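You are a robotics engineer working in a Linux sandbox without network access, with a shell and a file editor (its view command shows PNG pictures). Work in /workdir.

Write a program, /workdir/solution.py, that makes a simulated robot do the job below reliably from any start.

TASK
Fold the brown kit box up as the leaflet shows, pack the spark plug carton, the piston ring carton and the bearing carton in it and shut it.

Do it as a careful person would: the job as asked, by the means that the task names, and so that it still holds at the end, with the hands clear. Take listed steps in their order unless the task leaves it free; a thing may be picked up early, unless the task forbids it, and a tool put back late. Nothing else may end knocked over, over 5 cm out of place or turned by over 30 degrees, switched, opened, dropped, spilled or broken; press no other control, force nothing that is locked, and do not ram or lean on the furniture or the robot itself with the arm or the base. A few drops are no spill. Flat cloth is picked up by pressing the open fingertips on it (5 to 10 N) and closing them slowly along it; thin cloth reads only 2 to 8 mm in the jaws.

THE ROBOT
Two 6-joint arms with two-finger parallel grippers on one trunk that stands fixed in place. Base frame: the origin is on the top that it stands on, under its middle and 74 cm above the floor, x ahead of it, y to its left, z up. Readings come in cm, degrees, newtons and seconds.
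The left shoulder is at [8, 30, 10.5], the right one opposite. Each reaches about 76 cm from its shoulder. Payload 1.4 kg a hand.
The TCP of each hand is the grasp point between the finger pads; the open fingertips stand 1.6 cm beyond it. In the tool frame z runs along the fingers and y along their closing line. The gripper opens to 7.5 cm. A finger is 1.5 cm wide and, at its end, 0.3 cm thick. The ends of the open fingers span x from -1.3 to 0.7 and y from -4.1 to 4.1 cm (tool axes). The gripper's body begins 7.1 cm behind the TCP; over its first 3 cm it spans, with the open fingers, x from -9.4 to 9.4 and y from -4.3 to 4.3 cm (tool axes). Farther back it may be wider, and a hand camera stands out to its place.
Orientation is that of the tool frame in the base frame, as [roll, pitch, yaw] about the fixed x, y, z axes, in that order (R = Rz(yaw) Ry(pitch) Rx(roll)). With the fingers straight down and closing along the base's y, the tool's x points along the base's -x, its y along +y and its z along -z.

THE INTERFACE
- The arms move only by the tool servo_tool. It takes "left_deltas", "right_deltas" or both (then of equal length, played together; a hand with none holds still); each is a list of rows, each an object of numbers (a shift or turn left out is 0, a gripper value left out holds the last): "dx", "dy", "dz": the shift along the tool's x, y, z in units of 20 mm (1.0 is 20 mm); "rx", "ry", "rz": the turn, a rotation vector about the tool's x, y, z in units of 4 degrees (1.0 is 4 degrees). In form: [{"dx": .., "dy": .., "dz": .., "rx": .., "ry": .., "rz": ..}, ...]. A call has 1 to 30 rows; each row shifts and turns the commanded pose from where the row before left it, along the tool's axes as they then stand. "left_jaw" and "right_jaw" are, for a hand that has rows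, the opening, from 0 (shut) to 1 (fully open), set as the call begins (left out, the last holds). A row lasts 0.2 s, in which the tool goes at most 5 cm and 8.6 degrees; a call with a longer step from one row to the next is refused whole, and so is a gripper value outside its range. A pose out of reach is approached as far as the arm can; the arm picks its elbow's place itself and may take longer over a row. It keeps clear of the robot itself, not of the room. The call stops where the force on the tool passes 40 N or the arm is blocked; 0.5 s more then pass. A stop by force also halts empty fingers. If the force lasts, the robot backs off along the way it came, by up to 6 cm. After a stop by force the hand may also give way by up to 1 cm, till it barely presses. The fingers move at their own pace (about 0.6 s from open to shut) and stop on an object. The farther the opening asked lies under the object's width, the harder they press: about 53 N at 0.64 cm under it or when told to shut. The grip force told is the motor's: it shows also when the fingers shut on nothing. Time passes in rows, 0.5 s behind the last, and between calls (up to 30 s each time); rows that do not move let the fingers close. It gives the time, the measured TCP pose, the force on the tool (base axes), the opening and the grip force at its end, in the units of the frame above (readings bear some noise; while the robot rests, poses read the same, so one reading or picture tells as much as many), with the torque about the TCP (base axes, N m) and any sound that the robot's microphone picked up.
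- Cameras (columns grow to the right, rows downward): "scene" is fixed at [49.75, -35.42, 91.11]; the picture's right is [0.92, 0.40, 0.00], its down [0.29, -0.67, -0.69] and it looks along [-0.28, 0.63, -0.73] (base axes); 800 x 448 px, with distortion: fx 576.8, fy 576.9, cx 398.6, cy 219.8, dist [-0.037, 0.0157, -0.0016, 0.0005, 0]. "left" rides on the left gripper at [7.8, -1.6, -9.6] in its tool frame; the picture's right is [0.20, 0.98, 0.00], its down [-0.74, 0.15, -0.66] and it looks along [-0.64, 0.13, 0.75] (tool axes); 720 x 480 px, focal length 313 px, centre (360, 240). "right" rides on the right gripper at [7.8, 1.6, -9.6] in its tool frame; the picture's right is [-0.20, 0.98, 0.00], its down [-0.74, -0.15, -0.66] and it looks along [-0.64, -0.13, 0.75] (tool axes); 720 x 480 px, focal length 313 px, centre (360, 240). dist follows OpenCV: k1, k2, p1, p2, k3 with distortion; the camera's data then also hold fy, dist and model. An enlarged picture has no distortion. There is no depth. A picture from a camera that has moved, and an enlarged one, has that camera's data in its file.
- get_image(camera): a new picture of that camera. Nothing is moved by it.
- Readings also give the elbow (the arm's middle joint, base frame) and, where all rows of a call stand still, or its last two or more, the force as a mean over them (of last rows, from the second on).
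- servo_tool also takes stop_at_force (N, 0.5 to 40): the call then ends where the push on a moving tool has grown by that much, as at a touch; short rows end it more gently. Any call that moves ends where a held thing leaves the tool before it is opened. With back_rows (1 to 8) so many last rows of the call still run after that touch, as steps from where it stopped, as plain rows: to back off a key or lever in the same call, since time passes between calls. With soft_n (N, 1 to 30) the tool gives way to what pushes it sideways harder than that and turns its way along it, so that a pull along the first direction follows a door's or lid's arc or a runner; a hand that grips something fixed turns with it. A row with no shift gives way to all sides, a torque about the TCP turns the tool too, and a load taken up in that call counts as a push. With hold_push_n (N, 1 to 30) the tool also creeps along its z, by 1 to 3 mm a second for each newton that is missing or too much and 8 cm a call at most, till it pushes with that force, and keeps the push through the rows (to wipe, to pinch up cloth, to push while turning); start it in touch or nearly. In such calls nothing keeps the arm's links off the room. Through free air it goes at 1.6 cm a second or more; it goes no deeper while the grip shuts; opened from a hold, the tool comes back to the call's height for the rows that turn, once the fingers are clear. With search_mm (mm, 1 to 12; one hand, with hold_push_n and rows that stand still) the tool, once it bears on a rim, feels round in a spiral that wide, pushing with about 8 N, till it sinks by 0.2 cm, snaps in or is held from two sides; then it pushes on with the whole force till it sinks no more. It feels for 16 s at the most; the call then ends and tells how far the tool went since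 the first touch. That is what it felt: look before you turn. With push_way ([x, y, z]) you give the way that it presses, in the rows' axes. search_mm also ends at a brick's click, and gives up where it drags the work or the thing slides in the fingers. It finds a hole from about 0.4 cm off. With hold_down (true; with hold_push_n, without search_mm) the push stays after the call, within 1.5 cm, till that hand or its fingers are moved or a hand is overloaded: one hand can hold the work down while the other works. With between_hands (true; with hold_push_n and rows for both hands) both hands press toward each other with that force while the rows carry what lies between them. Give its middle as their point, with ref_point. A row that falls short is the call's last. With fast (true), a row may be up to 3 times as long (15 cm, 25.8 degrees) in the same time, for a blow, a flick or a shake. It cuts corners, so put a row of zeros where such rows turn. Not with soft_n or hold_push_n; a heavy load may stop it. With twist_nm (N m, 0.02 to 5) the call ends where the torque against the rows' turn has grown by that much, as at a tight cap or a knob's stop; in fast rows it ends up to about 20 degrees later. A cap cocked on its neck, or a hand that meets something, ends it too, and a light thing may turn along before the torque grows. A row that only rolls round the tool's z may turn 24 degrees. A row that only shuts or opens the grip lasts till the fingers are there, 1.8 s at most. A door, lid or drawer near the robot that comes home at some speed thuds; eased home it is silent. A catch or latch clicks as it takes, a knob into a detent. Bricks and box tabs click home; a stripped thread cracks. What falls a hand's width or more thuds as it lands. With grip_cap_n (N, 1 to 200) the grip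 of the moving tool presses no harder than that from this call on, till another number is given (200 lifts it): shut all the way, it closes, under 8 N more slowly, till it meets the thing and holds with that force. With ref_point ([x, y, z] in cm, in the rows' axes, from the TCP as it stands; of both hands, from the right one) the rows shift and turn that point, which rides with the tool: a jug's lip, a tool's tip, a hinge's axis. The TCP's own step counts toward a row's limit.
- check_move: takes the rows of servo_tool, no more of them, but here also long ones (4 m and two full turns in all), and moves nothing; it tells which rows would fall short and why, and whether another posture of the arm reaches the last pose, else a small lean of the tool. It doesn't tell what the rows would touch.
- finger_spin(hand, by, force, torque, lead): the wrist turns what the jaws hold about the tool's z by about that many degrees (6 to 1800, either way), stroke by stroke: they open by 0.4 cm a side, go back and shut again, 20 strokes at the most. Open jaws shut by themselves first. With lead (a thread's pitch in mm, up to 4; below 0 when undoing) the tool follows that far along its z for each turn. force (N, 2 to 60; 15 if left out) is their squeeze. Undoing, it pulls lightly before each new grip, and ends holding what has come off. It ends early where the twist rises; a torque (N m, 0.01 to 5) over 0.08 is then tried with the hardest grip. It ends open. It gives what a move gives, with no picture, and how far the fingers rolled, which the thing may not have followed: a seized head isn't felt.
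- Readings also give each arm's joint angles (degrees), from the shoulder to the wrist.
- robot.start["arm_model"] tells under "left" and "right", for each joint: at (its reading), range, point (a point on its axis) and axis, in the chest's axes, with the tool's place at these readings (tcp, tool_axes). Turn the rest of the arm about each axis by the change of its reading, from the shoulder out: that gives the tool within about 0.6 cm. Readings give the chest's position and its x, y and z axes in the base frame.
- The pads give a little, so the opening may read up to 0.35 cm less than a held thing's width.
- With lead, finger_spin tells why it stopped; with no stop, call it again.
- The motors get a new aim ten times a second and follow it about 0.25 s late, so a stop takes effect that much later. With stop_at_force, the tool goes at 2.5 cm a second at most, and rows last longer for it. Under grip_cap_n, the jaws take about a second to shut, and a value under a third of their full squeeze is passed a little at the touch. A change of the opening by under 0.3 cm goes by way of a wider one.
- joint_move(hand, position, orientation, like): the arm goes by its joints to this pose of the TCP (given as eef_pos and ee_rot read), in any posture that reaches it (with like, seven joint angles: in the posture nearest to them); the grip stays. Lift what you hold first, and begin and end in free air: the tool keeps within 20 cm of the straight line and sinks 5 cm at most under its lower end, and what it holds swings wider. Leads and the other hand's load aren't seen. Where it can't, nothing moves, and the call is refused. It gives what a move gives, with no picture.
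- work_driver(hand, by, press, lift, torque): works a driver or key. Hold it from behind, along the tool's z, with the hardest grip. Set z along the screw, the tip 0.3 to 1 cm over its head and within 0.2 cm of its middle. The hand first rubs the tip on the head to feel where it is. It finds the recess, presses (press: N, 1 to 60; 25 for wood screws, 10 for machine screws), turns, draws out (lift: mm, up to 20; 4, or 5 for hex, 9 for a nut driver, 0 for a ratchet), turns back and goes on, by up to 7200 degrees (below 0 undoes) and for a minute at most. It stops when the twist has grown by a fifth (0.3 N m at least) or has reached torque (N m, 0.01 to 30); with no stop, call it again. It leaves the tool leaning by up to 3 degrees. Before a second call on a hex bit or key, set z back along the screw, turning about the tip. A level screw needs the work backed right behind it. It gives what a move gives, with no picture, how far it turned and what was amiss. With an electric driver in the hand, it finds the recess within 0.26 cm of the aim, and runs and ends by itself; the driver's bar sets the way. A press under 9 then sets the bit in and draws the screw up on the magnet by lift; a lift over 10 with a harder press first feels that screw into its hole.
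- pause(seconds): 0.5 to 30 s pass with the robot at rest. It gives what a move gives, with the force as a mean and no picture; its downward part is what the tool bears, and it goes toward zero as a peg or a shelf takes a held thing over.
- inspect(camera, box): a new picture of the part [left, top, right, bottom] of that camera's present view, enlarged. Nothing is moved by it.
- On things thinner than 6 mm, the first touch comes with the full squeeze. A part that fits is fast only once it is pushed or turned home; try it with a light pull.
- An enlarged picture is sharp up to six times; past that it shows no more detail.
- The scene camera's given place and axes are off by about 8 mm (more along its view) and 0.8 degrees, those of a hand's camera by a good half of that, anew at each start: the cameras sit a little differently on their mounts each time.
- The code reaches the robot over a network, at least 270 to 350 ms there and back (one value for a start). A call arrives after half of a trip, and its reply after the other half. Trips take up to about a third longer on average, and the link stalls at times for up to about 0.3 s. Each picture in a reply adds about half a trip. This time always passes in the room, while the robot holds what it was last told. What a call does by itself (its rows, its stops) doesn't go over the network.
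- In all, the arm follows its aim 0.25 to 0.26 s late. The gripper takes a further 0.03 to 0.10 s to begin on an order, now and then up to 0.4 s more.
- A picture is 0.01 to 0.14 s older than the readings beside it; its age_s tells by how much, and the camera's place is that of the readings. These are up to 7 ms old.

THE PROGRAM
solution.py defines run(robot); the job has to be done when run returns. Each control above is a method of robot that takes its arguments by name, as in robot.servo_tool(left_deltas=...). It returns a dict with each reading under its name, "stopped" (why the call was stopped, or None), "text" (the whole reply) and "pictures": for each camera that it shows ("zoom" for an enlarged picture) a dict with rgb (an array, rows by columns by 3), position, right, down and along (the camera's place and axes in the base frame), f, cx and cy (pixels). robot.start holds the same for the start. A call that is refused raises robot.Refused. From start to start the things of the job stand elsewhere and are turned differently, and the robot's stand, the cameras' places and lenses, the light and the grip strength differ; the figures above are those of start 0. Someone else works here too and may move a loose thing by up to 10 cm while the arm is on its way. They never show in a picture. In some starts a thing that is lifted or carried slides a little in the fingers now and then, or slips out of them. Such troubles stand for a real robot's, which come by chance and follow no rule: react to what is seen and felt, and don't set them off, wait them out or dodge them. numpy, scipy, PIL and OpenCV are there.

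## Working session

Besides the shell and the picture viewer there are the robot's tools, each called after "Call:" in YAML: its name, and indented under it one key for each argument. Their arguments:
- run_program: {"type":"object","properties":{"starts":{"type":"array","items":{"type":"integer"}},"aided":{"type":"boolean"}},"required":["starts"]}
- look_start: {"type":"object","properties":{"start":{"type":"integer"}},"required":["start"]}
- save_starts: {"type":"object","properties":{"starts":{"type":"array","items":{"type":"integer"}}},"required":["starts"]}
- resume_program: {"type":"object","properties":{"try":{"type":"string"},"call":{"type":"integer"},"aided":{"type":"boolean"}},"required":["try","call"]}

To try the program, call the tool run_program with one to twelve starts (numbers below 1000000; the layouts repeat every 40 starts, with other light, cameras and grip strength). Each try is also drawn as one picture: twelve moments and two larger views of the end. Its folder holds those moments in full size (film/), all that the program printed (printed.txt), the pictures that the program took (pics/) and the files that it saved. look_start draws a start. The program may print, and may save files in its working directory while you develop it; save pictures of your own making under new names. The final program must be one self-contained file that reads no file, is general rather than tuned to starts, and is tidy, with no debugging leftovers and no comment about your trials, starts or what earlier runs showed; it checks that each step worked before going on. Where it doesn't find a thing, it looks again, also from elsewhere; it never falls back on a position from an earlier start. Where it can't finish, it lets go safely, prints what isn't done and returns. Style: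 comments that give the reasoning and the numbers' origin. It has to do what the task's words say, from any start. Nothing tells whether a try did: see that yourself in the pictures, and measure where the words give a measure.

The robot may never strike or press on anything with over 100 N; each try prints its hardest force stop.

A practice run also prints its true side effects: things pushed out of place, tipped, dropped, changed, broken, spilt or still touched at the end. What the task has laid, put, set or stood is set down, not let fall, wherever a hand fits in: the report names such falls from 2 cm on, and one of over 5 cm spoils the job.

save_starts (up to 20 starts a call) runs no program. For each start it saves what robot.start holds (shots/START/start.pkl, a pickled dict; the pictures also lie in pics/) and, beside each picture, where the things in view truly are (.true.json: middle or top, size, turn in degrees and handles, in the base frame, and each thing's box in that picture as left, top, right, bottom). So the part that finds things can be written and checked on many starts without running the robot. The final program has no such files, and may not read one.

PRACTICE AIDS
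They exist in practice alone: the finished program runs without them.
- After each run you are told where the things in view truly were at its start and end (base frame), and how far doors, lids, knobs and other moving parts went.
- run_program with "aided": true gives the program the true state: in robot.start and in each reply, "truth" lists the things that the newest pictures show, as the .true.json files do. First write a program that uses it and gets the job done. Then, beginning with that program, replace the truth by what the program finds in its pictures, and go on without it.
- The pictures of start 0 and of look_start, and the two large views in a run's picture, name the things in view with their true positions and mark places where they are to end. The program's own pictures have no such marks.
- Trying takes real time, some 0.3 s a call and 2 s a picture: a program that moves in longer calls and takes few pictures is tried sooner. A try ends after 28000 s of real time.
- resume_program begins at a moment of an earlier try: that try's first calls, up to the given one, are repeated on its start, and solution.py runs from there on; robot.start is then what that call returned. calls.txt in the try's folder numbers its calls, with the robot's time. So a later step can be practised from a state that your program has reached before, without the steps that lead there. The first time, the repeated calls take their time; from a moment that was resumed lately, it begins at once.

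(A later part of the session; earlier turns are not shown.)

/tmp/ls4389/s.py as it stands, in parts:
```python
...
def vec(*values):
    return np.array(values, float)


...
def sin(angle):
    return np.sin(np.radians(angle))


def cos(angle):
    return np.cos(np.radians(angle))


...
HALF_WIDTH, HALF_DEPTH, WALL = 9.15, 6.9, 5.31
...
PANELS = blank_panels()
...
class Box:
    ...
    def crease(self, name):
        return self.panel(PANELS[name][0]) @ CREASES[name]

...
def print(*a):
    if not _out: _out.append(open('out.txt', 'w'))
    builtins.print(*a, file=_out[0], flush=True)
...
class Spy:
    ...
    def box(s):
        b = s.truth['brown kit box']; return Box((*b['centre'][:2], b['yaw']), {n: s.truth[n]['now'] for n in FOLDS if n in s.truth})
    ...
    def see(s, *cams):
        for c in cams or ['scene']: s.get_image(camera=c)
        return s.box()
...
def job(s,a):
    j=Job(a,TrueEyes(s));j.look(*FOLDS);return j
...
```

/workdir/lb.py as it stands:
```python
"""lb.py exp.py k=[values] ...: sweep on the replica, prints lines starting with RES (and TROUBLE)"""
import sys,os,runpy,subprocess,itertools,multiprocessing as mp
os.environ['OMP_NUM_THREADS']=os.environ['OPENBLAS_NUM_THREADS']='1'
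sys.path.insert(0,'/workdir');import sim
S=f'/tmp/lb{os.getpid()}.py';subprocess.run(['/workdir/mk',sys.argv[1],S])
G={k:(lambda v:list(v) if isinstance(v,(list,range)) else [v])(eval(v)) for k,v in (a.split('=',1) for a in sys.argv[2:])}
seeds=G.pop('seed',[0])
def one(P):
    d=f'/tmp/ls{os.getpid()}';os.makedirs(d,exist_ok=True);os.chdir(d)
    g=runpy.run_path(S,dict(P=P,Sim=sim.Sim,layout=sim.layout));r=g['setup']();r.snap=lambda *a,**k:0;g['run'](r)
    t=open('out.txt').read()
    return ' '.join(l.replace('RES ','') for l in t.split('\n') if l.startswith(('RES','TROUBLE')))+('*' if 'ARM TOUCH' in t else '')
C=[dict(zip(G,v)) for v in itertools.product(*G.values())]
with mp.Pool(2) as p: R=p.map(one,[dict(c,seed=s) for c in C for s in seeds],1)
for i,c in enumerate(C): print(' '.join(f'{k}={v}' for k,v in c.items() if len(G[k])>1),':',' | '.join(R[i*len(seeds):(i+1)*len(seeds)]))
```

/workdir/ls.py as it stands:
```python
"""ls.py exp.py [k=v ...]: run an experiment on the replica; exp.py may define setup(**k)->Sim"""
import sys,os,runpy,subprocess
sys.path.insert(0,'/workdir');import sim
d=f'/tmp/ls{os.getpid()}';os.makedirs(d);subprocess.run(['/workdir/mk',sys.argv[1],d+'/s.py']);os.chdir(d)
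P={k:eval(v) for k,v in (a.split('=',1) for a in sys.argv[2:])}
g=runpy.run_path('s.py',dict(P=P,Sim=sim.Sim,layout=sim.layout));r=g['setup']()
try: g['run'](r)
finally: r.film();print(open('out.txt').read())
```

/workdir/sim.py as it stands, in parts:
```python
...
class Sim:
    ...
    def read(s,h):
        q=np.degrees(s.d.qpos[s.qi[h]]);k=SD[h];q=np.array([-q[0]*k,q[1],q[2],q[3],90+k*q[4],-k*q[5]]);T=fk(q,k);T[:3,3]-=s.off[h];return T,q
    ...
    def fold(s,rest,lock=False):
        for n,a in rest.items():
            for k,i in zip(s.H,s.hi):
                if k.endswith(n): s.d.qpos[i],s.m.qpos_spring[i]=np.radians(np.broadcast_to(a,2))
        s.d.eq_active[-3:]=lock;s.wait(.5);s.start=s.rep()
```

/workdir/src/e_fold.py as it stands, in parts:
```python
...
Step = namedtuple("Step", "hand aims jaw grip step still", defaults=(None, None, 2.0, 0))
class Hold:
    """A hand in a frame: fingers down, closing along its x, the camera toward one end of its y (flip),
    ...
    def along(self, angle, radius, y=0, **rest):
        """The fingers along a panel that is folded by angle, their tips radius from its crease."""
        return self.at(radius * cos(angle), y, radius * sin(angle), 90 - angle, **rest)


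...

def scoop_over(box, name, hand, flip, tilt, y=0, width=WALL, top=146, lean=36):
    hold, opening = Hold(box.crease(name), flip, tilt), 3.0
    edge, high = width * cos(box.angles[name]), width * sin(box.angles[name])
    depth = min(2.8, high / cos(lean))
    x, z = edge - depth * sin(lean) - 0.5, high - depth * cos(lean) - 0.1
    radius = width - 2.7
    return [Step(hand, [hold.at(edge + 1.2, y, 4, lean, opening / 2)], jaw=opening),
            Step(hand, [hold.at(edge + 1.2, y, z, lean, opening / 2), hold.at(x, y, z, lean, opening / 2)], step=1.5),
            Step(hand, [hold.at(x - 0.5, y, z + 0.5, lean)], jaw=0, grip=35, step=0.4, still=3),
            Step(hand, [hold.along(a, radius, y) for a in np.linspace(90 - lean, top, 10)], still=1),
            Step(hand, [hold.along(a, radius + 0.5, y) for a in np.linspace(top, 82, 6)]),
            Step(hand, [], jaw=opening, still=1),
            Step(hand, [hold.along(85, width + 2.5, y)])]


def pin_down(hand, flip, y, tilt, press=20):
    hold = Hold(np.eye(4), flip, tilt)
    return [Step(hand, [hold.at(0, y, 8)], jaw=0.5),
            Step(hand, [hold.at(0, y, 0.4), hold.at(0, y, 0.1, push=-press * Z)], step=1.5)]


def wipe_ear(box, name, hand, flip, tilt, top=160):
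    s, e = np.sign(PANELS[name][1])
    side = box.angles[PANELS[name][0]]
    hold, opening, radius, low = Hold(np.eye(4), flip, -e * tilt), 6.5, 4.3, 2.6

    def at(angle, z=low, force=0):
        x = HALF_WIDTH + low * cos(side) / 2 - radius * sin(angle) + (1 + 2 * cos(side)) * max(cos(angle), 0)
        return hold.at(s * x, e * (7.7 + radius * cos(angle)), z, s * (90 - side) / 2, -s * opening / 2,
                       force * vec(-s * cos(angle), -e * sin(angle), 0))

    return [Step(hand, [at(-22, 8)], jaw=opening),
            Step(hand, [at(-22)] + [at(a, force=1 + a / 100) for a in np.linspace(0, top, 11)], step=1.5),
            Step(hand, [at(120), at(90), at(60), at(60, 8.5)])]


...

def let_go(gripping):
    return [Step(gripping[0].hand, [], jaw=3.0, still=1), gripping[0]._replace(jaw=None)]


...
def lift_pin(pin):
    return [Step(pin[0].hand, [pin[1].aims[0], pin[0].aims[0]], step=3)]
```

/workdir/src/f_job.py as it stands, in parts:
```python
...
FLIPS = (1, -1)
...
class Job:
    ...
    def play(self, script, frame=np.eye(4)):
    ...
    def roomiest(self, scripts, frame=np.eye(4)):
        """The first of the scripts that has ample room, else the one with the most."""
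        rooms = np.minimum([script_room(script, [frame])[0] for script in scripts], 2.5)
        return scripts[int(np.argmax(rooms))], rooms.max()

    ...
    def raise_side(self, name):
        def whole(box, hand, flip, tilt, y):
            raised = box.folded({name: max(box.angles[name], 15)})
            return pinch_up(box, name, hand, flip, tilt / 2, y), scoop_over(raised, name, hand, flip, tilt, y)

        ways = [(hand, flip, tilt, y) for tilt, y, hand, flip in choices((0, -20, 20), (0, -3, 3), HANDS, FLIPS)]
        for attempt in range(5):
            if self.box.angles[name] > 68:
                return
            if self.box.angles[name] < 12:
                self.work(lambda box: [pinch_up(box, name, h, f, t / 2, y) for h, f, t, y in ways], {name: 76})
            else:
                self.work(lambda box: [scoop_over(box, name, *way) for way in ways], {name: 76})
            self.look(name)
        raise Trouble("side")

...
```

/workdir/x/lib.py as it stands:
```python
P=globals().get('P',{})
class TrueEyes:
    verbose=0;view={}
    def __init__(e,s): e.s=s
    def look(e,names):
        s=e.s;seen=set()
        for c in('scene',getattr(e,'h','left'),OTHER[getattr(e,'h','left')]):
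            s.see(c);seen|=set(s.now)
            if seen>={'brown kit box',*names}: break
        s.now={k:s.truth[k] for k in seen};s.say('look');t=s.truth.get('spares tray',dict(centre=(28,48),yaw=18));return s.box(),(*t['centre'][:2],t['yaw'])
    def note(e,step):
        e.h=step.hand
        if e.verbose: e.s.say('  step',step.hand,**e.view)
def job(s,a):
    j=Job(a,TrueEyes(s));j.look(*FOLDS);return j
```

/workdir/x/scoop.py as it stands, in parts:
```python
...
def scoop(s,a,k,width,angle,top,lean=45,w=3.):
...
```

```bash
cd /workdir && cat x/r2.py x/r4.py x/roll.py; echo -----; cat st.py pnp.py mont.py top.py; ls runs; cat start0/pics/000_scene.json; ls shots/0/pics; cat shots/0/pics/*scene.true.json | head -c 5000
```

```text
def setup(): return Sim((26.2,-11.6,148),(28.5,48,18))
def exp(s,a):
    j=job(s,a)
    for n in('left side','right side'): j.raise_side(n)
    for n in('left back ear','right back ear','left front ear','right front ear'): j.fold_ear(n)
def setup():
    r=Sim((23.9,-10,40),(28.5,48,18));r.fold({'side':74});return r
def exp(s,a):
    j=job(s,a);n='right side'
    for top,hold in((125,0),(125,10),(125,30),(125,30),(140,30)):
        b=j.box.at((0,0,0))
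        def sc(h,f,t):
            k=Hold(b.crease(n),f,t)
            return grip_wall(b,n,h,f,t)+[Step(h,[k.along(v,2.1,push=vec(1.2,0,-(v-80)/12)) for v in np.linspace(80,top,8)],still=1),Step(h,[k.along(v,2.4) for v in np.linspace(top,105,5)]),Step(h,[k.along(95,3)],jaw=4,still=1),Step(h,[k.along(90,8)])]
        script,room=j.roomiest([sc(*w) for w in choices(HANDS,FLIPS,(0,-20,20))],j.box.frame)
        j.eyes.note=lambda st:(setattr(j.eyes,'h',st.hand),st is script[3] and (hold and s.pause(seconds=hold),s.see(st.hand),s.say(f'top{top} M{np.linalg.norm(s.last[st.hand+"_ft_torque"]):.2f}',st.hand)))
        j.play(script,j.box.frame);j.look(n)
def setup():
    r=Sim((28,4,0),(30,60,0),err=P.get('err',0),seed=P.get('seed',0),mu=P.get('mu',.5),kc=P.get('kc',.02));r.fold({'side':P.get('side',72),'ear':P.get('ear',75),'front wall':P.get('fw',22)});return r
def roll(box,hand,flip,tilt=0):
    k=Hold(box.crease('front wall'),flip,tilt);a0=box.angles['front wall'];c0=box.angles['wall top']+box.angles['inner wall'];w=P.get('w',4.8);g=P.get('g',1);S=P.get('s',3.4)
    def on(wall,curl,w,s=S,off=0,extra=0*Z,f=1):
        t=wall+curl;u=lambda a:vec(cos(a),0,sin(a))
        p=WALL*u(wall)+.67*u(wall+curl/2)+s*u(t)-(off+.2)*u(t+90)
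        return k.at(*p,np.clip(120-t/2,0,52),-w/2,f*g*(1+curl/28)*u(t+90)+extra)
    out=on(a0,c0,0,7.5,1.2,f=0)
    return [Step(hand,[moved(out,pose(place=4*Z))],jaw=0.),
      Step(hand,[out,on(a0,c0,0,off=1.6,f=0),on(max(a0,38),max(c0,15),0),on(52,40,0)]),
      Step(hand,[on(54,42,w)],jaw=w,step=.8),
      Step(hand,[on(62,55,w),on(72,80,w),on(82,100,w)]),
      Step(hand,[on(88,120,w,extra=-4*X)],step=1),
      Step(hand,[on(90,145,3.2,extra=-8*X-2*Z)],jaw=3.2,grip=40,step=1),
      Step(hand,[k.at(-.4,0,2.2,-3,push=vec(-4,0,-3))],jaw=0.3,step=.7,still=2),
      Step(hand,[k.at(-.3,0,2.3)],jaw=3,still=2),Step(hand,[k.at(-.3,0,9),k.at(6,0,13,20)])]
def exp(s,a):
    j=job(s,a);j.eyes.verbose=1;j.eyes.view=dict(az=-8,el=14,at=(0,-6,5),dist=48,c=1);b=j.box.at((0,0,0))
    sc,room=j.roomiest([pin_down('left',f,2,-35,25)+roll(b,'right',f2) for f in FLIPS for f2 in FLIPS],j.box.frame);print(room)
    j.play(sc,j.box.frame);b=s.see();print('RES',*['ok'] if 'click' in a.heard else ['%.0f'%b.angles[n] for n in('front wall','wall top','inner wall','left side','left front ear')])
    if s.local: del s.r.frames[:3]
-----
import subprocess,sys,time
exec(subprocess.run('cat src/[a-e]_*.py',shell=True,capture_output=True,text=True).stdout)
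xs=np.arange(16,33,2);ys=np.arange(-12,41,4);yaws=np.arange(-180,180,15)
def free(b,F):
    c=b.corners();w=np.einsum('fij,nj->fni',F[:,:3,:3],c)+F[:,None,:3,3];ok=(w[...,0].max(1)<44)&(w[...,1].min(1)>-23)&(w[...,1].max(1)<62)&(w[...,0].min(1)>-8)
    up=c[:,2]>.6
    if up.any():
        for p,r in(((0,0),7),((6,30),8),((6,-30),8)): ok&=np.linalg.norm(w[:,up,:2]-p,axis=2).min(1)>r
    return ok
def show(name,b,scripts):
    t=time.time();Pl=np.array(list(itertools.product(ys,yaws,xs)));F=np.array([planar(x,y,w) for y,w,x in Pl]);ok=free(b,F)&free(b.folded({'left side':76,'right side':76}),F);r=np.full(len(F),-9.)
    r[ok]=np.max([script_room(s,F[ok]) for s in scripts],0).clip(-8,9);r=r.reshape(len(ys),len(yaws),-1).max(2)
    print(name,'%.1fs'%(time.time()-t),'\n    -180  -90   0     90')
    for y,l in zip(ys,r):
        if l.max()>1: print('%3d'%y,''.join(' ' if v==-9 else '.' if v<1 else str(int(v)) for v in l))
pr=itertools.product
def why(script,place):
    held={};o=[]
    for n,(h,aims,*_) in enumerate(script):
        if not aims: continue
        q=postures(aims,[planar(*place)],h)[0];c=ball_centres(q,h);i,j=OWN_PAIRS;own=np.linalg.norm(c[:,i]-c[:,j],axis=2)-BALL_RADIUS[i]-BALL_RADIUS[j]
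        jm=np.minimum(q-JOINT_MIN,JOINT_MAX-q)/4;a,k=np.unravel_index(jm.argmin(),jm.shape);o.append((jm.min(),f's{n}.{a} q{k+1}={q[a,k]:.0f}'))
        a,k=np.unravel_index(own.argmin(),own.shape);o.append((own.min(),f's{n}.{a} own{BALLS[i[k],:4].astype(int)}{BALLS[j[k],:4].astype(int)}'))
        by=FAR_LIMIT+3.5+.6*c[...,2]-c[...,0]-BALL_RADIUS;a,k=np.unravel_index(by.argmin(),by.shape);o.append((by.min(),f's{n}.{a} far{c[a,k].round()}'))
        o.append(((q[:,2].min()-14)**2/510,f's{n} stretch'))
        if OTHER[h] in held: o.append((arms_gap({h:q,OTHER[h]:held[OTHER[h]]}).min(),f's{n} gap'))
        held[h]=q[-1]
    print(place,'; '.join('%.1f %s'%v for v in sorted(o)[:4]))
if __name__=='__main__':
    b=Box((0,0,0))
    for n in('left side','right side'):
        show(n,b,[pinch_up(b,n,h,f,t/2,y)+scoop_over(b.folded({n:15}),n,h,f,t,y) for h,f,t,y in pr(HANDS,(1,-1),(0,-20,20),(-3,3))])
    b=b.folded({'left side':76,'right side':76})
    for e,n,h in((-1,'front','right'),(1,'back','left')):
        show(n,b,[pin_down(OTHER[h],f,-13*e,20*e)+wipe_ear(b,f'left {n} ear',h,e,30)+wipe_ear(b,f'right {n} ear',h,e,30) for f in(1,-1)])
import pickle,sys
from lib0 import *
from builtins import print
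from scipy.optimize import least_squares
from scipy.ndimage import map_coordinates,gaussian_filter1d
half=[(0,-17.95),(3.2,-17.95),(3.45,-18.25),(6.6,-18.25),(6.85,-17.95),(8.55,-17.95),(8.85,-12.3),(9.25,-12.2),(9.25,-6.6),(9.4,-6.6),(9.4,-12.55),(13.25,-12.55),(14.3,-10.55),(14.3,-6.6),(14.46,-6.6),(14.46,6.6),(14.3,6.6),(14.3,10.55),(13.25,12.55),(9.4,12.55),(9.4,6.6),(9.15,6.6),(9.15,12.25),(8.8,12.25),(8.8,12.9),(10.3,13.7),(11.7,15.2),(13.2,17.8),(13.2,22.55),(8.8,24.3),(8.8,25.05),(8.2,25.1),(7.05,29.5),(0,29.5)]
OUT=np.array(half+[(-x,y) for x,y in half[-2:0:-1]])
SL=[np.array([(3.22,-6.48),(3.22,-6.05),(6.85,-6.05),(6.85,-6.48)]),np.array([(-6.85,-6.48),(-6.85,-6.05),(-3.22,-6.05),(-3.22,-6.48)])]
P=[];N=[];ID=[]
for poly in [OUT]+SL:
    for a,b in zip(poly,np.roll(poly,-1,0)):
        l=np.linalg.norm(b-a)
        if l<1: continue
        t=(b-a)/l
        for s in np.arange(.3,l-.2,.3): P.append([*(a+t*s),.3]);N.append([t[1],-t[0],0]);ID.append((abs(a[0]+b[0])/2,(a[1]+b[1])/2))
P=np.array(P);N=np.array(N);ID=np.array(ID).round(2)
def truebox(tr):
    L={'brown kit box':(0,0),'inner wall':(0,-15.49),'front wall':(0,-9.57),'back wall':(0,9.57),'lid':(0,18.63),'lid flap':(0,27.24),'wall top':(0,-12.55),'left lid wing':(-10.67,18.95),'right lid wing':(10.67,18.95)}
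    a=np.array([L[k] for k in L if k in tr]);w=np.array([tr[k]['centre'][:2] for k in L if k in tr])
    za=(a-a.mean(0))@[1,1j];zw=(w-w.mean(0))@[1,1j];th=np.angle((zw*za.conj()).sum());R=rot(Z,np.degrees(th))
    return pose(R,[*(w.mean(0)-R[:2,:2]@a.mean(0)),0])
def camT(p):
    u,_,v=np.linalg.svd(np.c_[p['right'],p['down'],p['along']]);return pose(u@v,p['position'])
def fit(p,B):
    im=cv2.GaussianBlur(p['rgb'].astype('f4'),(0,0),.7);c=(im[...,0]-im[...,2]);ratio=c/(im.sum(2)+20);lum=im.mean(2)
    C0=np.linalg.inv(B)@camT(p)
    def proj(x,Q):
        C=C0@pose(Rot.from_rotvec(np.radians(x[3:])).as_matrix(),x[:3]);q=(Q-C[:3,3])@C[:3,:3]
        return q[:,:2]/np.maximum(q[:,2:],.5)*p['f']+[p['cx']-.5,p['cy']-.5]
    x=np.zeros(6)
    for w in (40,30,20,12,8,5,4,3):
        u=proj(x,P);t=proj(x,P+.01*np.cross(Z,N))-u;n=np.c_[t[:,1],-t[:,0]];n/=np.linalg.norm(n,axis=1)[:,None]+1e-9;n*=np.sign(((proj(x,P+.01*N)-u)*n).sum(1))[:,None]
        s=np.arange(-w-3,w+3.1,.25);S=u[:,None]+n[:,None]*s[:,None]
        g=lambda I:map_coordinates(I,[S[...,1],S[...,0]],order=1,mode='nearest')
        d=-gaussian_filter1d(g(im[...,0]),2,axis=1,order=1);r=g(ratio);l=g(lum)
        d=d[:,12:-12]*(r[:,:-24]>.08)*((r[:,:-24]-r[:,24:]>.04)|(w<6))
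        k=(d*np.exp(-(s[12:-12]/w)**2)).argmax(1);i=np.arange(len(k))
        ok=(d[i,k]>2)&(u>4).all(1)&(u<[716,476]).all(1)
        m=S[i,k+12][ok];nn=n[ok]
        f=lambda x:np.r_[((proj(x,P[ok])-m)*nn).sum(1),x/[1,1,1,4,4,4]*w/4]
        x=least_squares(f,x,loss='cauchy',f_scale=w/6).x
    e=f(x)[:-6]
    return B@C0@pose(Rot.from_rotvec(np.radians(x[3:])).as_matrix(),x[:3]),(abs(e)<1).sum(),np.median(abs(e)),proj(x,P)
if __name__=='__main__':
  from kin import ik
  import glob
  for run in sys.argv[1:]:
    L=pickle.load(open(glob.glob(f'runs/{run}*/log.pkl')[0],'rb'))
    for e in L:
        for h,p in e['pics'].items():
            if h not in H or e['n']==0: continue
            B=truebox(e['truth']);C,n,err,u=fit(p,B);r=e['read']
            T=pose(Rot.from_euler('xyz',r[h+'_ee_rot'],degrees=True).as_matrix(),r[h+'_eef_pos'])
            Tt=C@np.linalg.inv(camT(p))@T;sd=1 if h=='left' else -1
            print(run,e['n'],h[0],n,round(err,2),'dp',Tt[:3,3]-T[:3,3],'true-read q',(ik(Tt,sd)[0]-ik(T,sd)[0]).round(1),'read-cmd',(ik(T,sd)[0]-ik(e['cmd'][h],sd)[0]).round(1),r[h+'_contact_force'])
import sys,cv2,numpy as np,glob
# mont.py cols scale files...   (files relative to newest run if not found)
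cols=int(sys.argv[1]);sc=float(sys.argv[2]);fs=[]
last=sorted(glob.glob('/workdir/runs/*'))[-1]
for f in sys.argv[3:]: fs+=sorted(glob.glob(f)) or sorted(glob.glob(last+'/'+f))
ims=[cv2.resize(cv2.imread(f),None,fx=sc,fy=sc,interpolation=cv2.INTER_AREA) for f in fs]
h=max(i.shape[0] for i in ims);w=max(i.shape[1] for i in ims)
o=np.zeros((h*((len(ims)+cols-1)//cols),w*cols,3),'u1')
for k,i in enumerate(ims):
    cv2.putText(i,fs[k].split('/')[-1][:-4],(3,14),0,.5,(0,255,255),1)
    o[k//cols*h:k//cols*h+i.shape[0],k%cols*w:k%cols*w+i.shape[1]]=i
cv2.imwrite('/workdir/v/a.png',o)
import pickle,numpy as np,cv2,sys
from sim import layout
k=1.9;xs=np.arange(68,-12,-1/k);ys=np.arange(80,-80,-1/k);P=np.stack([*np.meshgrid(xs,ys,indexing='ij')],-1);P=np.dstack([P,0*P[...,0]])
out=[]
for n in range(40):
    st=pickle.load(open(f'shots/{n}/start.pkl','rb'));im=np.zeros(P.shape,'u1')
    for nm in('left','right','scene'):
        c=st['pictures'][nm];d=P-c['position'];z=d@c['along'];u=(d@c['right']/z*c['f']+c['cx']).astype('f4');v=(d@c['down']/z*c['f']+c['cy']).astype('f4')
        H,W=c['rgb'].shape[:2];ok=(z>0)&(u>0)&(u<W-1)&(v>0)&(v<(H-1 if nm=='scene' else 300));im[ok]=cv2.remap(cv2.GaussianBlur(c['rgb'],(0,0),1.2),u,v,1)[ok][:,::-1]
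    cv2.putText(im,str(n),(2,14),0,.5,(0,255,255),1)
    for x,y in((6,30),(6,-30),(28,0),(28,45),(28,-45)): cv2.circle(im,(int((80-y)*k),int((68-x)*k)),2,(0,0,255),-1)
    im[-1]=im[:,-1]=255;out.append(im)
cv2.imwrite('v/a.png',np.vstack([np.hstack(out[i:i+5]) for i in range(0,40,5)]))
print(' '.join(f"{n}:{[round(v) for v in layout(n)[0]]}{[round(v) for v in layout(n)[1]]}".replace(' ','') for n in range(40)))
003_start4
004_start17
005_start4
006_start17
007_start17
008_start13
009_start15
010_start15
011_start15
012_start15
013_start15
014_start15
015_start15
016_start15
017_start15
018_start15
019_start15
020_start15
021_start15
022_start15
023_start15
024_start15
025_start15
026_start15
027_start15
028_start15
029_start15
030_start15
{"position": [49.75, -35.42, 91.11], "right": [0.916, 0.4011, 0.0], "down": [0.292, -0.6669, -0.6856], "along": [-0.275, 0.628, -0.728], "f": 576.8, "cx": 398.6, "cy": 219.8, "fy": 576.9, "dist": [-0.037, 0.0157, -0.0016, 0.0005, 0], "model": "radial", "age_s": 0.122}000_left.json
000_left.png
000_left.true.json
000_right.json
000_right.png
000_right.true.json
000_scene.json
000_scene.png
000_scene.true.json
{"time_s": 0.0, "things": [{"name": "brown kit box", "centre": [22.0, 22.9, 0.2], "size": [18.3, 13.8, 0.3], "yaw": 112.0, "tilt": 0, "foot_top_z": [0.0, 0.3], "box": [348, 269, 426, 352]}, {"name": "spark plug carton", "centre": [17.4, 61.5, 1.5], "size": [8.6, 2.2, 2.2], "yaw": 41.0, "tilt": 0, "foot_top_z": [0.4, 2.6], "box": [422, 164, 461, 183]}, {"name": "brown kit box inside", "top": [21.9, 22.8, 0.3], "size": [15.6, 10.1], "yaw": 112.0}, {"name": "piston ring carton", "centre": [22.5, 55.7, 1.3], "size": [5.6, 5.6, 1.7], "yaw": 41.0, "tilt": 0, "foot_top_z": [0.4, 2.1], "box": [437, 183, 469, 210]}, {"name": "bearing carton",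 "centre": [28.1, 49.3, 1.4], "size": [4.4, 3.4, 2.0], "yaw": 41.0, "tilt": 0, "foot_top_z": [0.4, 2.4], "box": [455, 211, 479, 226]}, {"name": "brown kit box inner wall", "centre": [36.4, 28.7, 0.2], "handles": [[38.1, 29.3, 0.2]], "moves": "turns", "axis": [0.37, -0.93, 0.0], "pivot": [34.0, 27.7, 0.2], "now": -0.0, "shut_open": [90.0, 0.0], "box": [456, 274, 488, 352]}, {"name": "brown kit box wall top", "centre": [33.7, 27.6, 0.2], "moves": "turns", "axis": [0.37, -0.93, 0.0], "pivot": [33.3, 27.4, 0.2], "now": -0.0, "shut_open": [90.0, 0.0], "box": [452, 273, 458, 352]}, {"name": "brown kit box front wall", "centre": [30.9, 26.4, 0.2], "moves": "turns", "axis": [0.37, -0.93, 0.0], "pivot": [28.4, 25.4, 0.2], "now": -0.0, "shut_open": [90.0, 0.0], "box": [425, 270, 455, 353]}, {"name": "brown kit box left front ear", "centre": [35.2, 15.5, 0.2], "handles": [[36.9, 17.3, 0.2]], "moves": "turns", "axis": [0.37, -0.93, 0.0], "pivot": [32.5, 14.3, 0.2], "now": -0.0, "shut_open": [90.0, 0.0], "box": [423, 352, 457, 378]}, {"name": "brown kit box right front ear", "centre": [26.4, 37.4, 0.2], "handles": [[28.7, 37.8, 0.2]], "moves": "turns", "axis": [0.37, -0.93, 0.0], "pivot": [23.7, 36.3, 0.2], "now": -0.0, "shut_open": [90.0, 0.0], "box": [425, 252, 454, 272]}, {"name": "brown kit box left side", "centre": [26.4, 11.9, 0.2], "moves": "turns", "axis": [-0.93, -0.37, 0.0], "pivot": [25.4, 14.4, 0.2], "now": -0.0, "shut_open": [90.0, 0.0], "box": [347, 347, 424, 378]}, {"name": "brown kit box right side", "centre": [17.6, 33.8, 0.2], "moves": "turns", "axis": [0.93, 0.37, 0.0], "pivot": [18.6, 31.4, 0.2], "now": -0.0, "shut_open": [90.0, 0.0], "box": [359, 248, 426, 271]}, {"name": "brown kit box back wall", "centre": [13.1, 19.3, 0.2], "moves": "turns", "axis": [-0.37, 0.93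, 0.0], "pivot": [15.6, 20.3, 0.2], "now": -0.0, "shut_open": [90.0, 0.0], "box": [318, 268, 357, 348]}, {"name": "brown kit box left back ear", "centre": [17.6, 8.4, 0.2], "handles": [[15.1, 8.5, 0.2]], "moves": "turns", "axis": [-0.37, 0.93, 0.0], "pivot": [20.4, 9.4, 0.2], "now": 0.0, "shut_open": [90.0, 0.0], "box": [314, 347, 350, 373]}, {"name": "spares tray", "centre": [22.8, 55.4, 0.5], "size": [13.0, 25.0, 1.0], "yaw": 41.0, "tilt": 0, "foot_top_z": [0.0, 1.0], "box": [410, 161, 501, 246]}, {"name": "brown kit box right back ear", "centre": [8.8, 30.3, 0.2], "handles": [[6.8, 29.0, 0.2]], "moves": "turns", "axis": [-0.37, 0.93, 0.0], "pivot": [11.5, 31.4, 0.2], "now": 0.0, "shut_open": [90.0, 0.0], "box": [330, 249, 362, 268]}]}
```

View /workdir/start0/pics/000_scene.png

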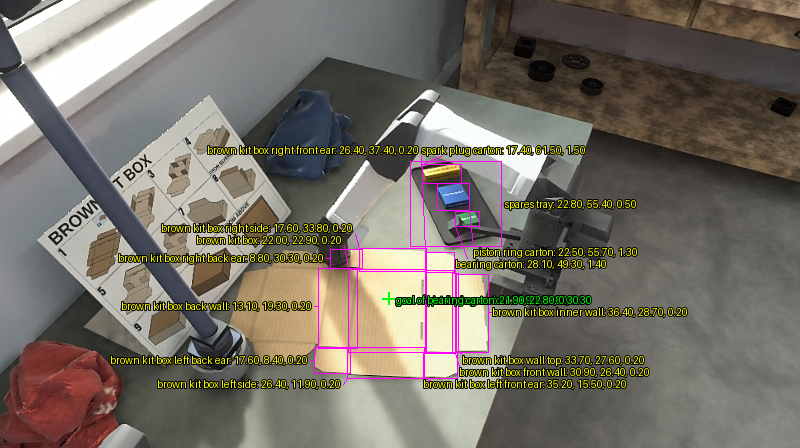

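```bash
cd /workdir && python3 - <<'E'
import re
s=open('src/e_fold.py').read()
a=s.index('def scoop_over');b=s.index('def pin_down')
s=s[:a]+'''def scoop(box, name, hand, flip, tilt, y=0, width=WALL, lean=36):
    hold, opening = Hold(box.crease(name), flip, tilt), 3.0
    edge, high = width * cos(box.angles[name]), width * sin(box.angles[name])
    depth = min(2.8, high / cos(lean))
    x, z = edge - depth * sin(lean) - 0.5, high - depth * cos(lean) - 0.1
    return [Step(hand, [hold.at(edge + 1.2, y, 4, lean, opening / 2)], jaw=opening),
            Step(hand, [hold.at(edge + 1.2, y, z, lean, opening / 2), hold.at(x, y, z, lean, opening / 2)], step=1.5),
            Step(hand, [hold.at(x - 0.5, y, z + 0.5, lean)], jaw=0, grip=35, step=0.4, still=3)]


def crease_over(box, name, hand, flip, tilt, y=0, width=WALL, top=143):
    hold, angle = Hold(box.crease(name), flip, tilt), box.angles[name]
    taking = (scoop if angle < 45 else grip_wall)(box, name, hand, flip, tilt, y, width)
    return taking + [
        Step(hand, [hold.along(a, 2.3, y, push=vec(1, 0, min(0, 80 - a) / 12))
                    for a in np.linspace(max(54, angle), top, 10)], still=24),
        Step(hand, [hold.along(a, 2.5, y) for a in np.linspace(top, top - 38, 5)]),
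        Step(hand, [hold.along(top - 48, 3, y)], jaw=4, still=1),
        Step(hand, [hold.along(top - 53, width + 2.5, y)])]


'''+s[b:]
a=s.index('def wipe_ear');b=s.index('def let_go')
s=s[:a]+'''def wipe_ear(box, name, hand, flip, tilt):
    s, e = np.sign(PANELS[name][1])
    side = box.angles[PANELS[name][0]]
    hold, wide, fork, radius, low = Hold(np.eye(4), flip, -e * tilt), 6.5, P.get('fork', 3.6), 4.0, 2.6

    def at(inward, y, opening, z=low, push=0 * Z):
        return hold.at(s * (HALF_WIDTH - inward), e * y, z, 0, -s * opening / 2, push * (-s, -e, 1))

    def swept(angle, z=low, force=0):
        clear = (1 + 3 * cos(side)) * max(cos(angle), 0)
        return at(radius * sin(angle) - clear, 7.7 + radius * cos(angle), wide, z, force * vec(cos(angle), sin(angle), 0))

    inward = fork - P.get('gap', .15)
    return [Step(hand, [swept(-20, 8)], jaw=wide),
            Step(hand, [swept(-20)] + [swept(a, force=1 + a / 100) for a in np.linspace(0, 118, 8)], step=1.5),
            Step(hand, [at(inward, y, fork, push=2.5 * Y) for y in (5.5, P.get('end', 2.6))], jaw=fork, step=1.2, still=P.get('still', 12)),
            Step(hand, [at(inward, 6.5, fork), at(inward - 0.6, 8.5, fork), at(inward - 1, 9, fork, 8)])]


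def grip_wall(box, name, hand, flip, tilt=0, y=0, width=WALL):
    hold, angle = Hold(box.crease(name), flip, tilt), box.angles[name]
    return [Step(hand, [hold.along(angle, width + 2.5, y)], jaw=3.5),
            Step(hand, [hold.along(angle + 3, 2.3, y)]),
            Step(hand, [], jaw=0, grip=45, still=3)]


'''+s[b:]
open('src/e_fold.py','w').write(s)
s=open('src/f_job.py').read()
a=s.index('        def whole(');b=s.index('        ways = [(hand, flip, tilt, y) for')
s=s[:a]+s[b:]
s=s.replace('scoop_over(','crease_over(').replace('> 68:','> 79:').replace('{name: 76}','{name: 85}')
open('src/f_job.py','w').write(s)
E
cat > x/ear.py <<'E'
def setup():
    r=Sim((28,-2,0),(30,60,0),err=P.get('err',0),seed=P.get('seed',0));r.fold({'side':P.get('side',84)});return r
def exp(s,a):
    j=job(s,a);j.eyes.verbose=1;j.eyes.view=dict(az=-50,el=50,at=(0,-4,3),dist=48,c=1);b=j.box.at((0,0,0))
    sc,room=j.roomiest([pin+wipe_ear(b,'left front ear','right',-1,t)+wipe_ear(b,'right front ear','right',-1,t)+lift_pin(pin) for t in(P.get('t',30),) for f in FLIPS for pin in [pin_down('left',f,14,-20)]],j.box.frame);print(room)
    j.play(sc,j.box.frame);b=s.see();print('RES',*['%.0f'%b.angles[n] for n in('left side','right side','left front ear','right front ear')])
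E
python3 ls.py x/ear.py | ./fl; time python3 lb.py x/ear.py 'gap=[.15,-.2]' 'end=[2,3]' 'fork=[3,3.6]' err=.35 'seed=range(4)'
```

```text
1 look | [28.0,-2.0,0.1] 0  ls=84 rs=84 
-0.5890980558095542
2  r[-0.1,13.5,8.4] F[3.9,-1.6,3.1] o0.5 | [28.0,-2.0,0.1] 0  ls=84 rs=84 {}
3  r[-0.6,13.8,0.5] F[1.6,0.3,26.1] o0.5 | [28.0,-2.0,0.1] 0  ls=84 rs=84 {left finger1/lid: 20.5, left finger-1/lid: 4.2}
  ! 4 [TIGHT right row 13 q[ 59. -40. 139.  54.  75. -27.] joint,reach,own [ 8.4 27.9 -0.8] apart 21.4]
4  r[-15.0,-11.0,8.4] F[4.6,1.2,3.6] o6.5 | [28.0,-2.0,0.1] 0  ls=84 rs=84 {left finger1/lid: 21.0, left finger-1/lid: 4.8}
  ! 5 [TIGHT right row 3 q[ 59. -38. 151.  41.  75. -27.] joint,reach,own [ 6.  32.8 -2.9] apart 19.0]
5  r[-9.4,-6.2,2.8] F[-2.2,-11.3,3.3] o6.49 | [28.0,-2.0,0.1] 0  lfe=117 ls=91 rs=84 {base/lfe: 3.9, lfe/B: 6.0, left finger1/lid: 21.4, left finger-1/lid: 5.3}
6  r[-7.5,-1.4,3.1] F[-2.3,-5.3,-0.8] o3.63 | [28.0,-2.0,0.5] 0 1 lfe=146 ls=90 rs=84 lid=2 {left side/A: 2.6, lfe/B: 1.7, left finger1/lid: 19.5, left finger-1/lid: 5.3}
7  r[-10.1,-6.3,8.5] F[-0.8,2.3,-3.1] o3.6 | [29.2,-3.0,0.4] 5 2 lfe=86 ls=72 rs=85 lid=6 bw=-7 {left finger1/lid: 20.4, left finger-1/lid: 4.3}
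8  r[13.2,-10.9,8.1] F[-7.3,0.2,-3.7] o6.5 | [29.2,-3.0,0.4] 4 2 lfe=86 ls=72 rs=85 lid=6 bw=-7 {left finger1/lid: 19.4, left finger-1/lid: 4.2}
9  r[8.2,-3.9,3.3] F[-4.8,-3.2,-1.0] o6.5 | [29.2,-3.0,0.4] 4 2 lfe=86 ls=72 rs=84 lid=6 bw=-7 {left finger1/lid: 19.1, left finger-1/lid: 4.3}
10  r[7.3,-0.8,3.4] F[-3.4,-4.4,-0.7] o3.61 | [29.2,-2.9,0.4] 4 2 lfe=86 ls=72 rs=95 lid=5 bw=-7 {B/right side: 1.0, left finger1/lid: 19.0, left finger-1/lid: 4.5}
11  r[7.1,-7.8,8.6] F[-2.1,1.4,-3.0] o3.6 | [29.2,-2.9,0.5] 4 2 lfe=86 ls=72 rs=84 lid=6 bw=-8 {left finger1/lid: 18.8, left finger-1/lid: 4.7}
12  r[-0.1,13.8,8.5] F[-1.1,-0.2,-2.8] o0.5 | [29.2,-2.9,0.5] 4 2 lfe=86 ls=72 rs=84 lid=6 bw=-8 {}
RES 72 84 86 1
clock 33.359999999994805

gap=0.15 end=2 fork=3 : 81 85 92 92 | 85 76 91 -1 | 84 74 68 53 | 77 77 92 -0
gap=0.15 end=2 fork=3.6 : 83 84 85 1 | 84 84 86 1 | 85 74 60 16 | 67 84 86 0
gap=0.15 end=3 fork=3 : 84 85 88 89 | 83 85 90 90 | 84 84 67 87 | 84 85 89 89
gap=0.15 end=3 fork=3.6 : 84 85 84 85 | 76 78 87 6 | 84 83 60 84 | 83 85 85 85
gap=-0.2 end=2 fork=3 : 82 74 91 58 | 85 84 91 1 | 85 73 63 14 | 80 75 92 0
gap=-0.2 end=2 fork=3.6 : 73 84 86 0 | 84 84 85 0 | 85 73 65 13 | 69 84 86 0
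gap=-0.2 end=3 fork=3 : 84 85 87 88 | 84 84 90 87 | 85 84 62 86 | 83 85 88 87
gap=-0.2 end=3 fork=3.6 : 84 85 84 84 | 72 84 86 0 | 85 84 64 83 | 83 84 84 84
real	2m13.937s
user	4m23.012s
sys	0m0.147s
```

```bash
cd /workdir && python3 - <<'E'
s=open('src/e_fold.py').read()
a=s.index('def wipe_ear');b=s.index('def grip_wall')
s=s[:a]+'''def wipe_ear(box, name, hand, flip, tilt):
    s, e = np.sign(PANELS[name][1])
    side = box.angles[PANELS[name][0]]
    hold, opening, low = Hold(np.eye(4), flip, -e * tilt), P.get('op', 0), P.get('low', 2.0)

    def at(angle, radius, z=low, force=0):
        x = HALF_WIDTH - radius * sin(angle) + (1 + 3 * cos(side)) * max(cos(angle), 0)
        return hold.at(s * x, e * (6.57 + P.get('oy', .8) + radius * cos(angle)), z, s * P.get('lean', 18) * np.clip(cos(angle), 0, 1), -s * opening / 2,
                       force * vec(-s * cos(angle), -e * sin(angle), 0))

    top, r = P.get('top', 142), P.get('r', 4.2)
    return [Step(hand, [at(-15, 3.6, 8)], jaw=opening),
            Step(hand, [at(-15, 3.6)] + [at(a, np.interp(a, (90, top), (3.6, r)), force=1 + a / 70) for a in np.linspace(0, top, 10)], step=1.5, still=P.get('still', 14)),
            Step(hand, [at(110, 4), at(80, 4), at(60, 4), at(60, 4, 8.5)])]


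'''+s[b:]
open('src/e_fold.py','w').write(s)
E
sed -i 's/(28,-2,0)/(29,5,0)/' x/ear.py
python3 ls.py x/ear.py | ./fl; time python3 lb.py x/ear.py 'lean=[0,20]' 'op=[0,6.5]' 't=[30,42]' err=.35 'seed=range(4)'
```

```text
1 look | [29.0,5.0,0.1] 0  rs=84 ls=84 
1.3550585157185395
2  r[-0.1,13.5,8.4] F[4.2,0.1,3.2] o0.5 | [29.0,5.0,0.1] 0  ls=84 rs=84 {}
3  r[-0.6,13.7,0.5] F[1.3,1.4,26.2] o0.49 | [29.0,5.0,0.1] 0  ls=84 rs=84 {left finger1/lid: 21.7, left finger-1/lid: 2.7}
4  r[-11.4,-10.4,8.4] F[2.6,3.0,3.2] o-0.02 | [29.0,5.0,0.2] 0  ls=84 rs=84 {left finger1/lid: 22.3, left finger-1/lid: 3.3}
5  r[-7.6,-4.8,1.8] F[-0.1,-7.7,1.4] o-0.02 | [28.9,5.1,0.3] 0 1 lfe=147 ls=78 rs=84 {lfe/A: 3.1, left finger1/lid: 20.8, left finger-1/lid: 4.4}
6  r[-6.0,-8.7,9.1] F[1.1,-0.5,-3.1] o-0.02 | [28.9,5.1,0.2] 0  lfe=87 ls=82 rs=84 {left finger1/lid: 20.7, left finger-1/lid: 4.4}
7  r[11.9,-10.4,7.8] F[-11.3,-3.1,-6.0] o-0.02 | [29.0,5.1,0.2] 0  lfe=87 ls=82 rs=84 {left finger1/lid: 20.5, left finger-1/lid: 4.5}
8  r[7.9,-5.0,2.4] F[-4.9,-9.1,0.8] o-0.02 | [29.0,5.1,0.2] 0  lfe=87 ls=82 rfe=148 rs=78 {B/rfe: 3.4, left finger1/lid: 20.8, left finger-1/lid: 4.6}
9  r[6.8,-8.9,9.1] F[-2.1,-1.2,-3.0] o-0.02 | [29.0,5.1,0.2] 0  lfe=87 ls=82 rfe=88 rs=81 {left finger1/lid: 20.6, left finger-1/lid: 4.5}
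10  r[0.5,13.1,8.4] F[0.0,0.8,-2.9] o0.5 | [29.0,5.1,0.2] 0  lfe=87 ls=82 rfe=88 rs=81 {}
RES 82 81 87 88
clock 32.83999999999417

lean=0 op=0 t=30 : 82 83 87 86 | 85 84 48 87 | 84 83 11 -1 | 82 83 86 86
lean=0 op=0 t=42 : 85 85 88 89 | 83 85 92 89 | 82 84 94 88 | 85 85 89 88
lean=0 op=6.5 t=30 : 84 85 84 87 | 84 84 20 84 | 84 85 11 1 | 83 85 85 86
lean=0 op=6.5 t=42 : 85 85 85 88 | 83 84 90 89 | 83 45 93 48 | 85 85 86 88
lean=20 op=0 t=30 : 82 82 87 88 | 85 83 50 88 | 85 83 47 86 | 82 82 86 87
lean=20 op=0 t=42 : 84 85 88 91 | 83 85 92 90 | 81 69 95 9 | 84 85 89 89
lean=20 op=6.5 t=30 : TROUBLE a pose was out of reach | TROUBLE a pose was out of reach | TROUBLE a pose was out of reach | TROUBLE a pose was out of reach
lean=20 op=6.5 t=42 : 83 85 80 90 | 83 85 86 90 | 83 84 92 89 | 83 85 80 89
real	2m5.156s
user	4m2.104s
sys	0m0.188s
```

```bash
cd /workdir && python3 -c "
import numpy as np
for s in range(8):
    r=np.random.default_rng(s);print(s,[(r.normal(0,1,3)*.35*[1,1,.6]).round(2) for h in 'lr'])
"; sed -i 's/j.play(sc,j.box.frame);b=s.see()/sc=split(sc) if P.get("split") else sc;j.play(sc,j.box.frame);b=s.see()/' x/ear.py; cat >> x/lib.py <<'E'
def split(sc,n=2):
    return [st._replace(aims=st.aims[i:i+n],still=st.still*(i+n>=len(st.aims))) for st in sc for i in range(0,max(1,len(st.aims)),n)]
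E
python3 ls.py x/ear.py err=.35 seed=2 split=1 lean=20| ./fl | sed 's/left finger-*1.lid: [0-9.]*,* *//g'
```

```text
0 [array([ 0.04, -0.05,  0.13]), array([ 0.04, -0.19,  0.08])]
1 [array([0.12, 0.29, 0.07]), array([-0.46,  0.32,  0.09])]
2 [array([ 0.07, -0.18, -0.09]), array([-0.85,  0.63,  0.24])]
3 [array([ 0.71, -0.89,  0.09]), array([-0.2 , -0.16, -0.05])]
4 [array([-0.23, -0.06,  0.35]), array([ 0.23, -0.57, -0.  ])]
5 [array([-0.28, -0.46, -0.05]), array([0.15, 0.4 , 0.02])]
6 [array([ 0.37,  0.62, -0.54]), array([-0.05,  0.35,  0.28])]
7 [array([ 0.  ,  0.1 , -0.06]), array([-0.31, -0.16, -0.21])]
1 look | [29.0,5.0,0.1] 0  ls=84 rs=84 
0.5401999583132451
2  r[-0.1,13.5,8.4] F[4.2,0.1,3.2] o0.5 | [29.0,5.0,0.1] 0  ls=84 rs=84 {}
3  r[-0.6,13.7,0.6] F[1.3,1.5,26.8] o0.49 | [29.0,5.0,0.1] 0  ls=84 rs=84 {}
4  r[-11.4,-10.4,8.4] F[2.2,3.3,3.2] o-0.02 | [29.0,5.0,0.1] 0  ls=84 rs=84 {}
5  r[-10.3,-10.5,2.3] F[-2.5,-0.5,3.8] o-0.02 | [29.0,5.0,0.2] 0  ls=84 rs=84 {}
6  r[-8.0,-10.0,2.4] F[-4.7,-5.1,-1.2] o-0.02 | [29.0,5.0,0.2] 0  lfe=20 ls=87 rs=84 {lfe/B: 0.8, }
7  r[-7.1,-9.4,2.5] F[-8.8,-10.5,5.2] o-0.02 | [29.0,5.0,0.3] 0 1 lfe=40 ls=96 rs=84 wt=3 fw=-4 {fw/lfe: 5.5, lfe/B: 7.5, back wall/left back ear: 0.9, }
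8  r[-7.8,-9.4,2.6] F[-9.3,-15.3,10.6] o-0.02 | [28.9,5.1,0.3] -1 1 lfe=37 ls=96 rs=83 wt=3 fw=-4 {fw/lfe: 7.4, lfe/B: 13.2, }
9  r[-8.7,-9.4,2.4] F[-4.1,-21.0,13.1] o-0.02 | [29.0,5.2,0.1] 0  lfe=35 ls=92 rs=83 {fw/lfe: 3.9, lfe/B: 15.2, }
10  r[-8.7,-4.8,1.9] F[-2.2,-5.1,1.7] o-0.02 | [29.0,5.3,0.3] -1 1 lfe=18 ls=105 rs=83 wt=2 fw=-4 {left side/B: 2.0, back wall/left back ear: 0.9, }
11  r[-8.2,-6.2,2.8] F[-1.3,7.4,2.4] o-0.02 | [29.9,5.0,0.3] 2 1 lfe=17 ls=105 rs=84 wt=2 fw=-4 {left side/B: 3.6, fw/lfe: 0.9, lfe/wt: 1.1, lfe/B: 0.6, }
12  r[-7.8,-8.8,8.7] F[-0.2,-0.1,-3.7] o-0.02 | [29.9,5.2,2.5] 2 12 lfe=24 ls=89 rs=84 fw=-4 lid=10 {}
  ! 13 [TIGHT right row 9 q[ 25.  44.  53.  86.  55. -60.] joint,reach,own [ 0.4  3.1 15.2] apart 18.7]
13  r[10.7,-10.7,7.8] F[-11.5,-2.9,-6.2] o-0.02 | [29.9,5.0,0.2] 2  lfe=18 ls=85 rs=84 fw=-2 {}
14  r[8.5,-10.9,2.6] F[8.7,1.9,2.2] o-0.02 | [29.9,5.0,0.2] 2  lfe=18 ls=85 rfe=-11 rs=83 {}
15  r[6.1,-9.8,2.8] F[7.8,2.0,2.8] o-0.02 | [29.9,5.0,0.2] 2  lfe=18 ls=84 rfe=-11 rs=83 {}
16  r[4.5,-7.8,2.8] F[6.4,2.5,2.9] o-0.02 | [29.9,5.0,0.2] 2  lfe=18 ls=84 rfe=-11 rs=83 {}
17  r[4.4,-5.3,3.1] F[6.0,3.0,2.4] o-0.02 | [29.9,5.0,0.2] 2  lfe=18 ls=84 rfe=-11 rs=83 {}
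18  r[6.3,-3.3,3.1] F[-4.0,-4.6,-1.1] o-0.02 | [29.9,5.0,0.2] 2  lfe=18 ls=84 rfe=-11 rs=83 {}
19  r[7.6,-2.5,3.3] F[-4.3,-4.8,-1.3] o-0.02 | [29.9,5.0,0.2] 2  lfe=18 ls=84 rfe=-11 rs=83 {}
20  r[4.5,-7.6,2.4] F[-1.2,0.5,-1.9] o-0.02 | [29.9,5.0,0.2] 2  lfe=18 ls=84 rfe=-11 rs=83 {}
21  r[5.6,-9.1,9.1] F[-1.9,-1.3,-3.1] o-0.02 | [29.9,5.0,0.2] 2  lfe=18 ls=84 rfe=-11 rs=83 {}
22  r[0.0,13.2,8.5] F[-0.1,0.6,-2.9] o0.5 | [29.9,5.0,0.2] 2  lfe=18 ls=85 rfe=-11 rs=83 {}
RES 85 83 18 -11
clock 39.76000000000263
```

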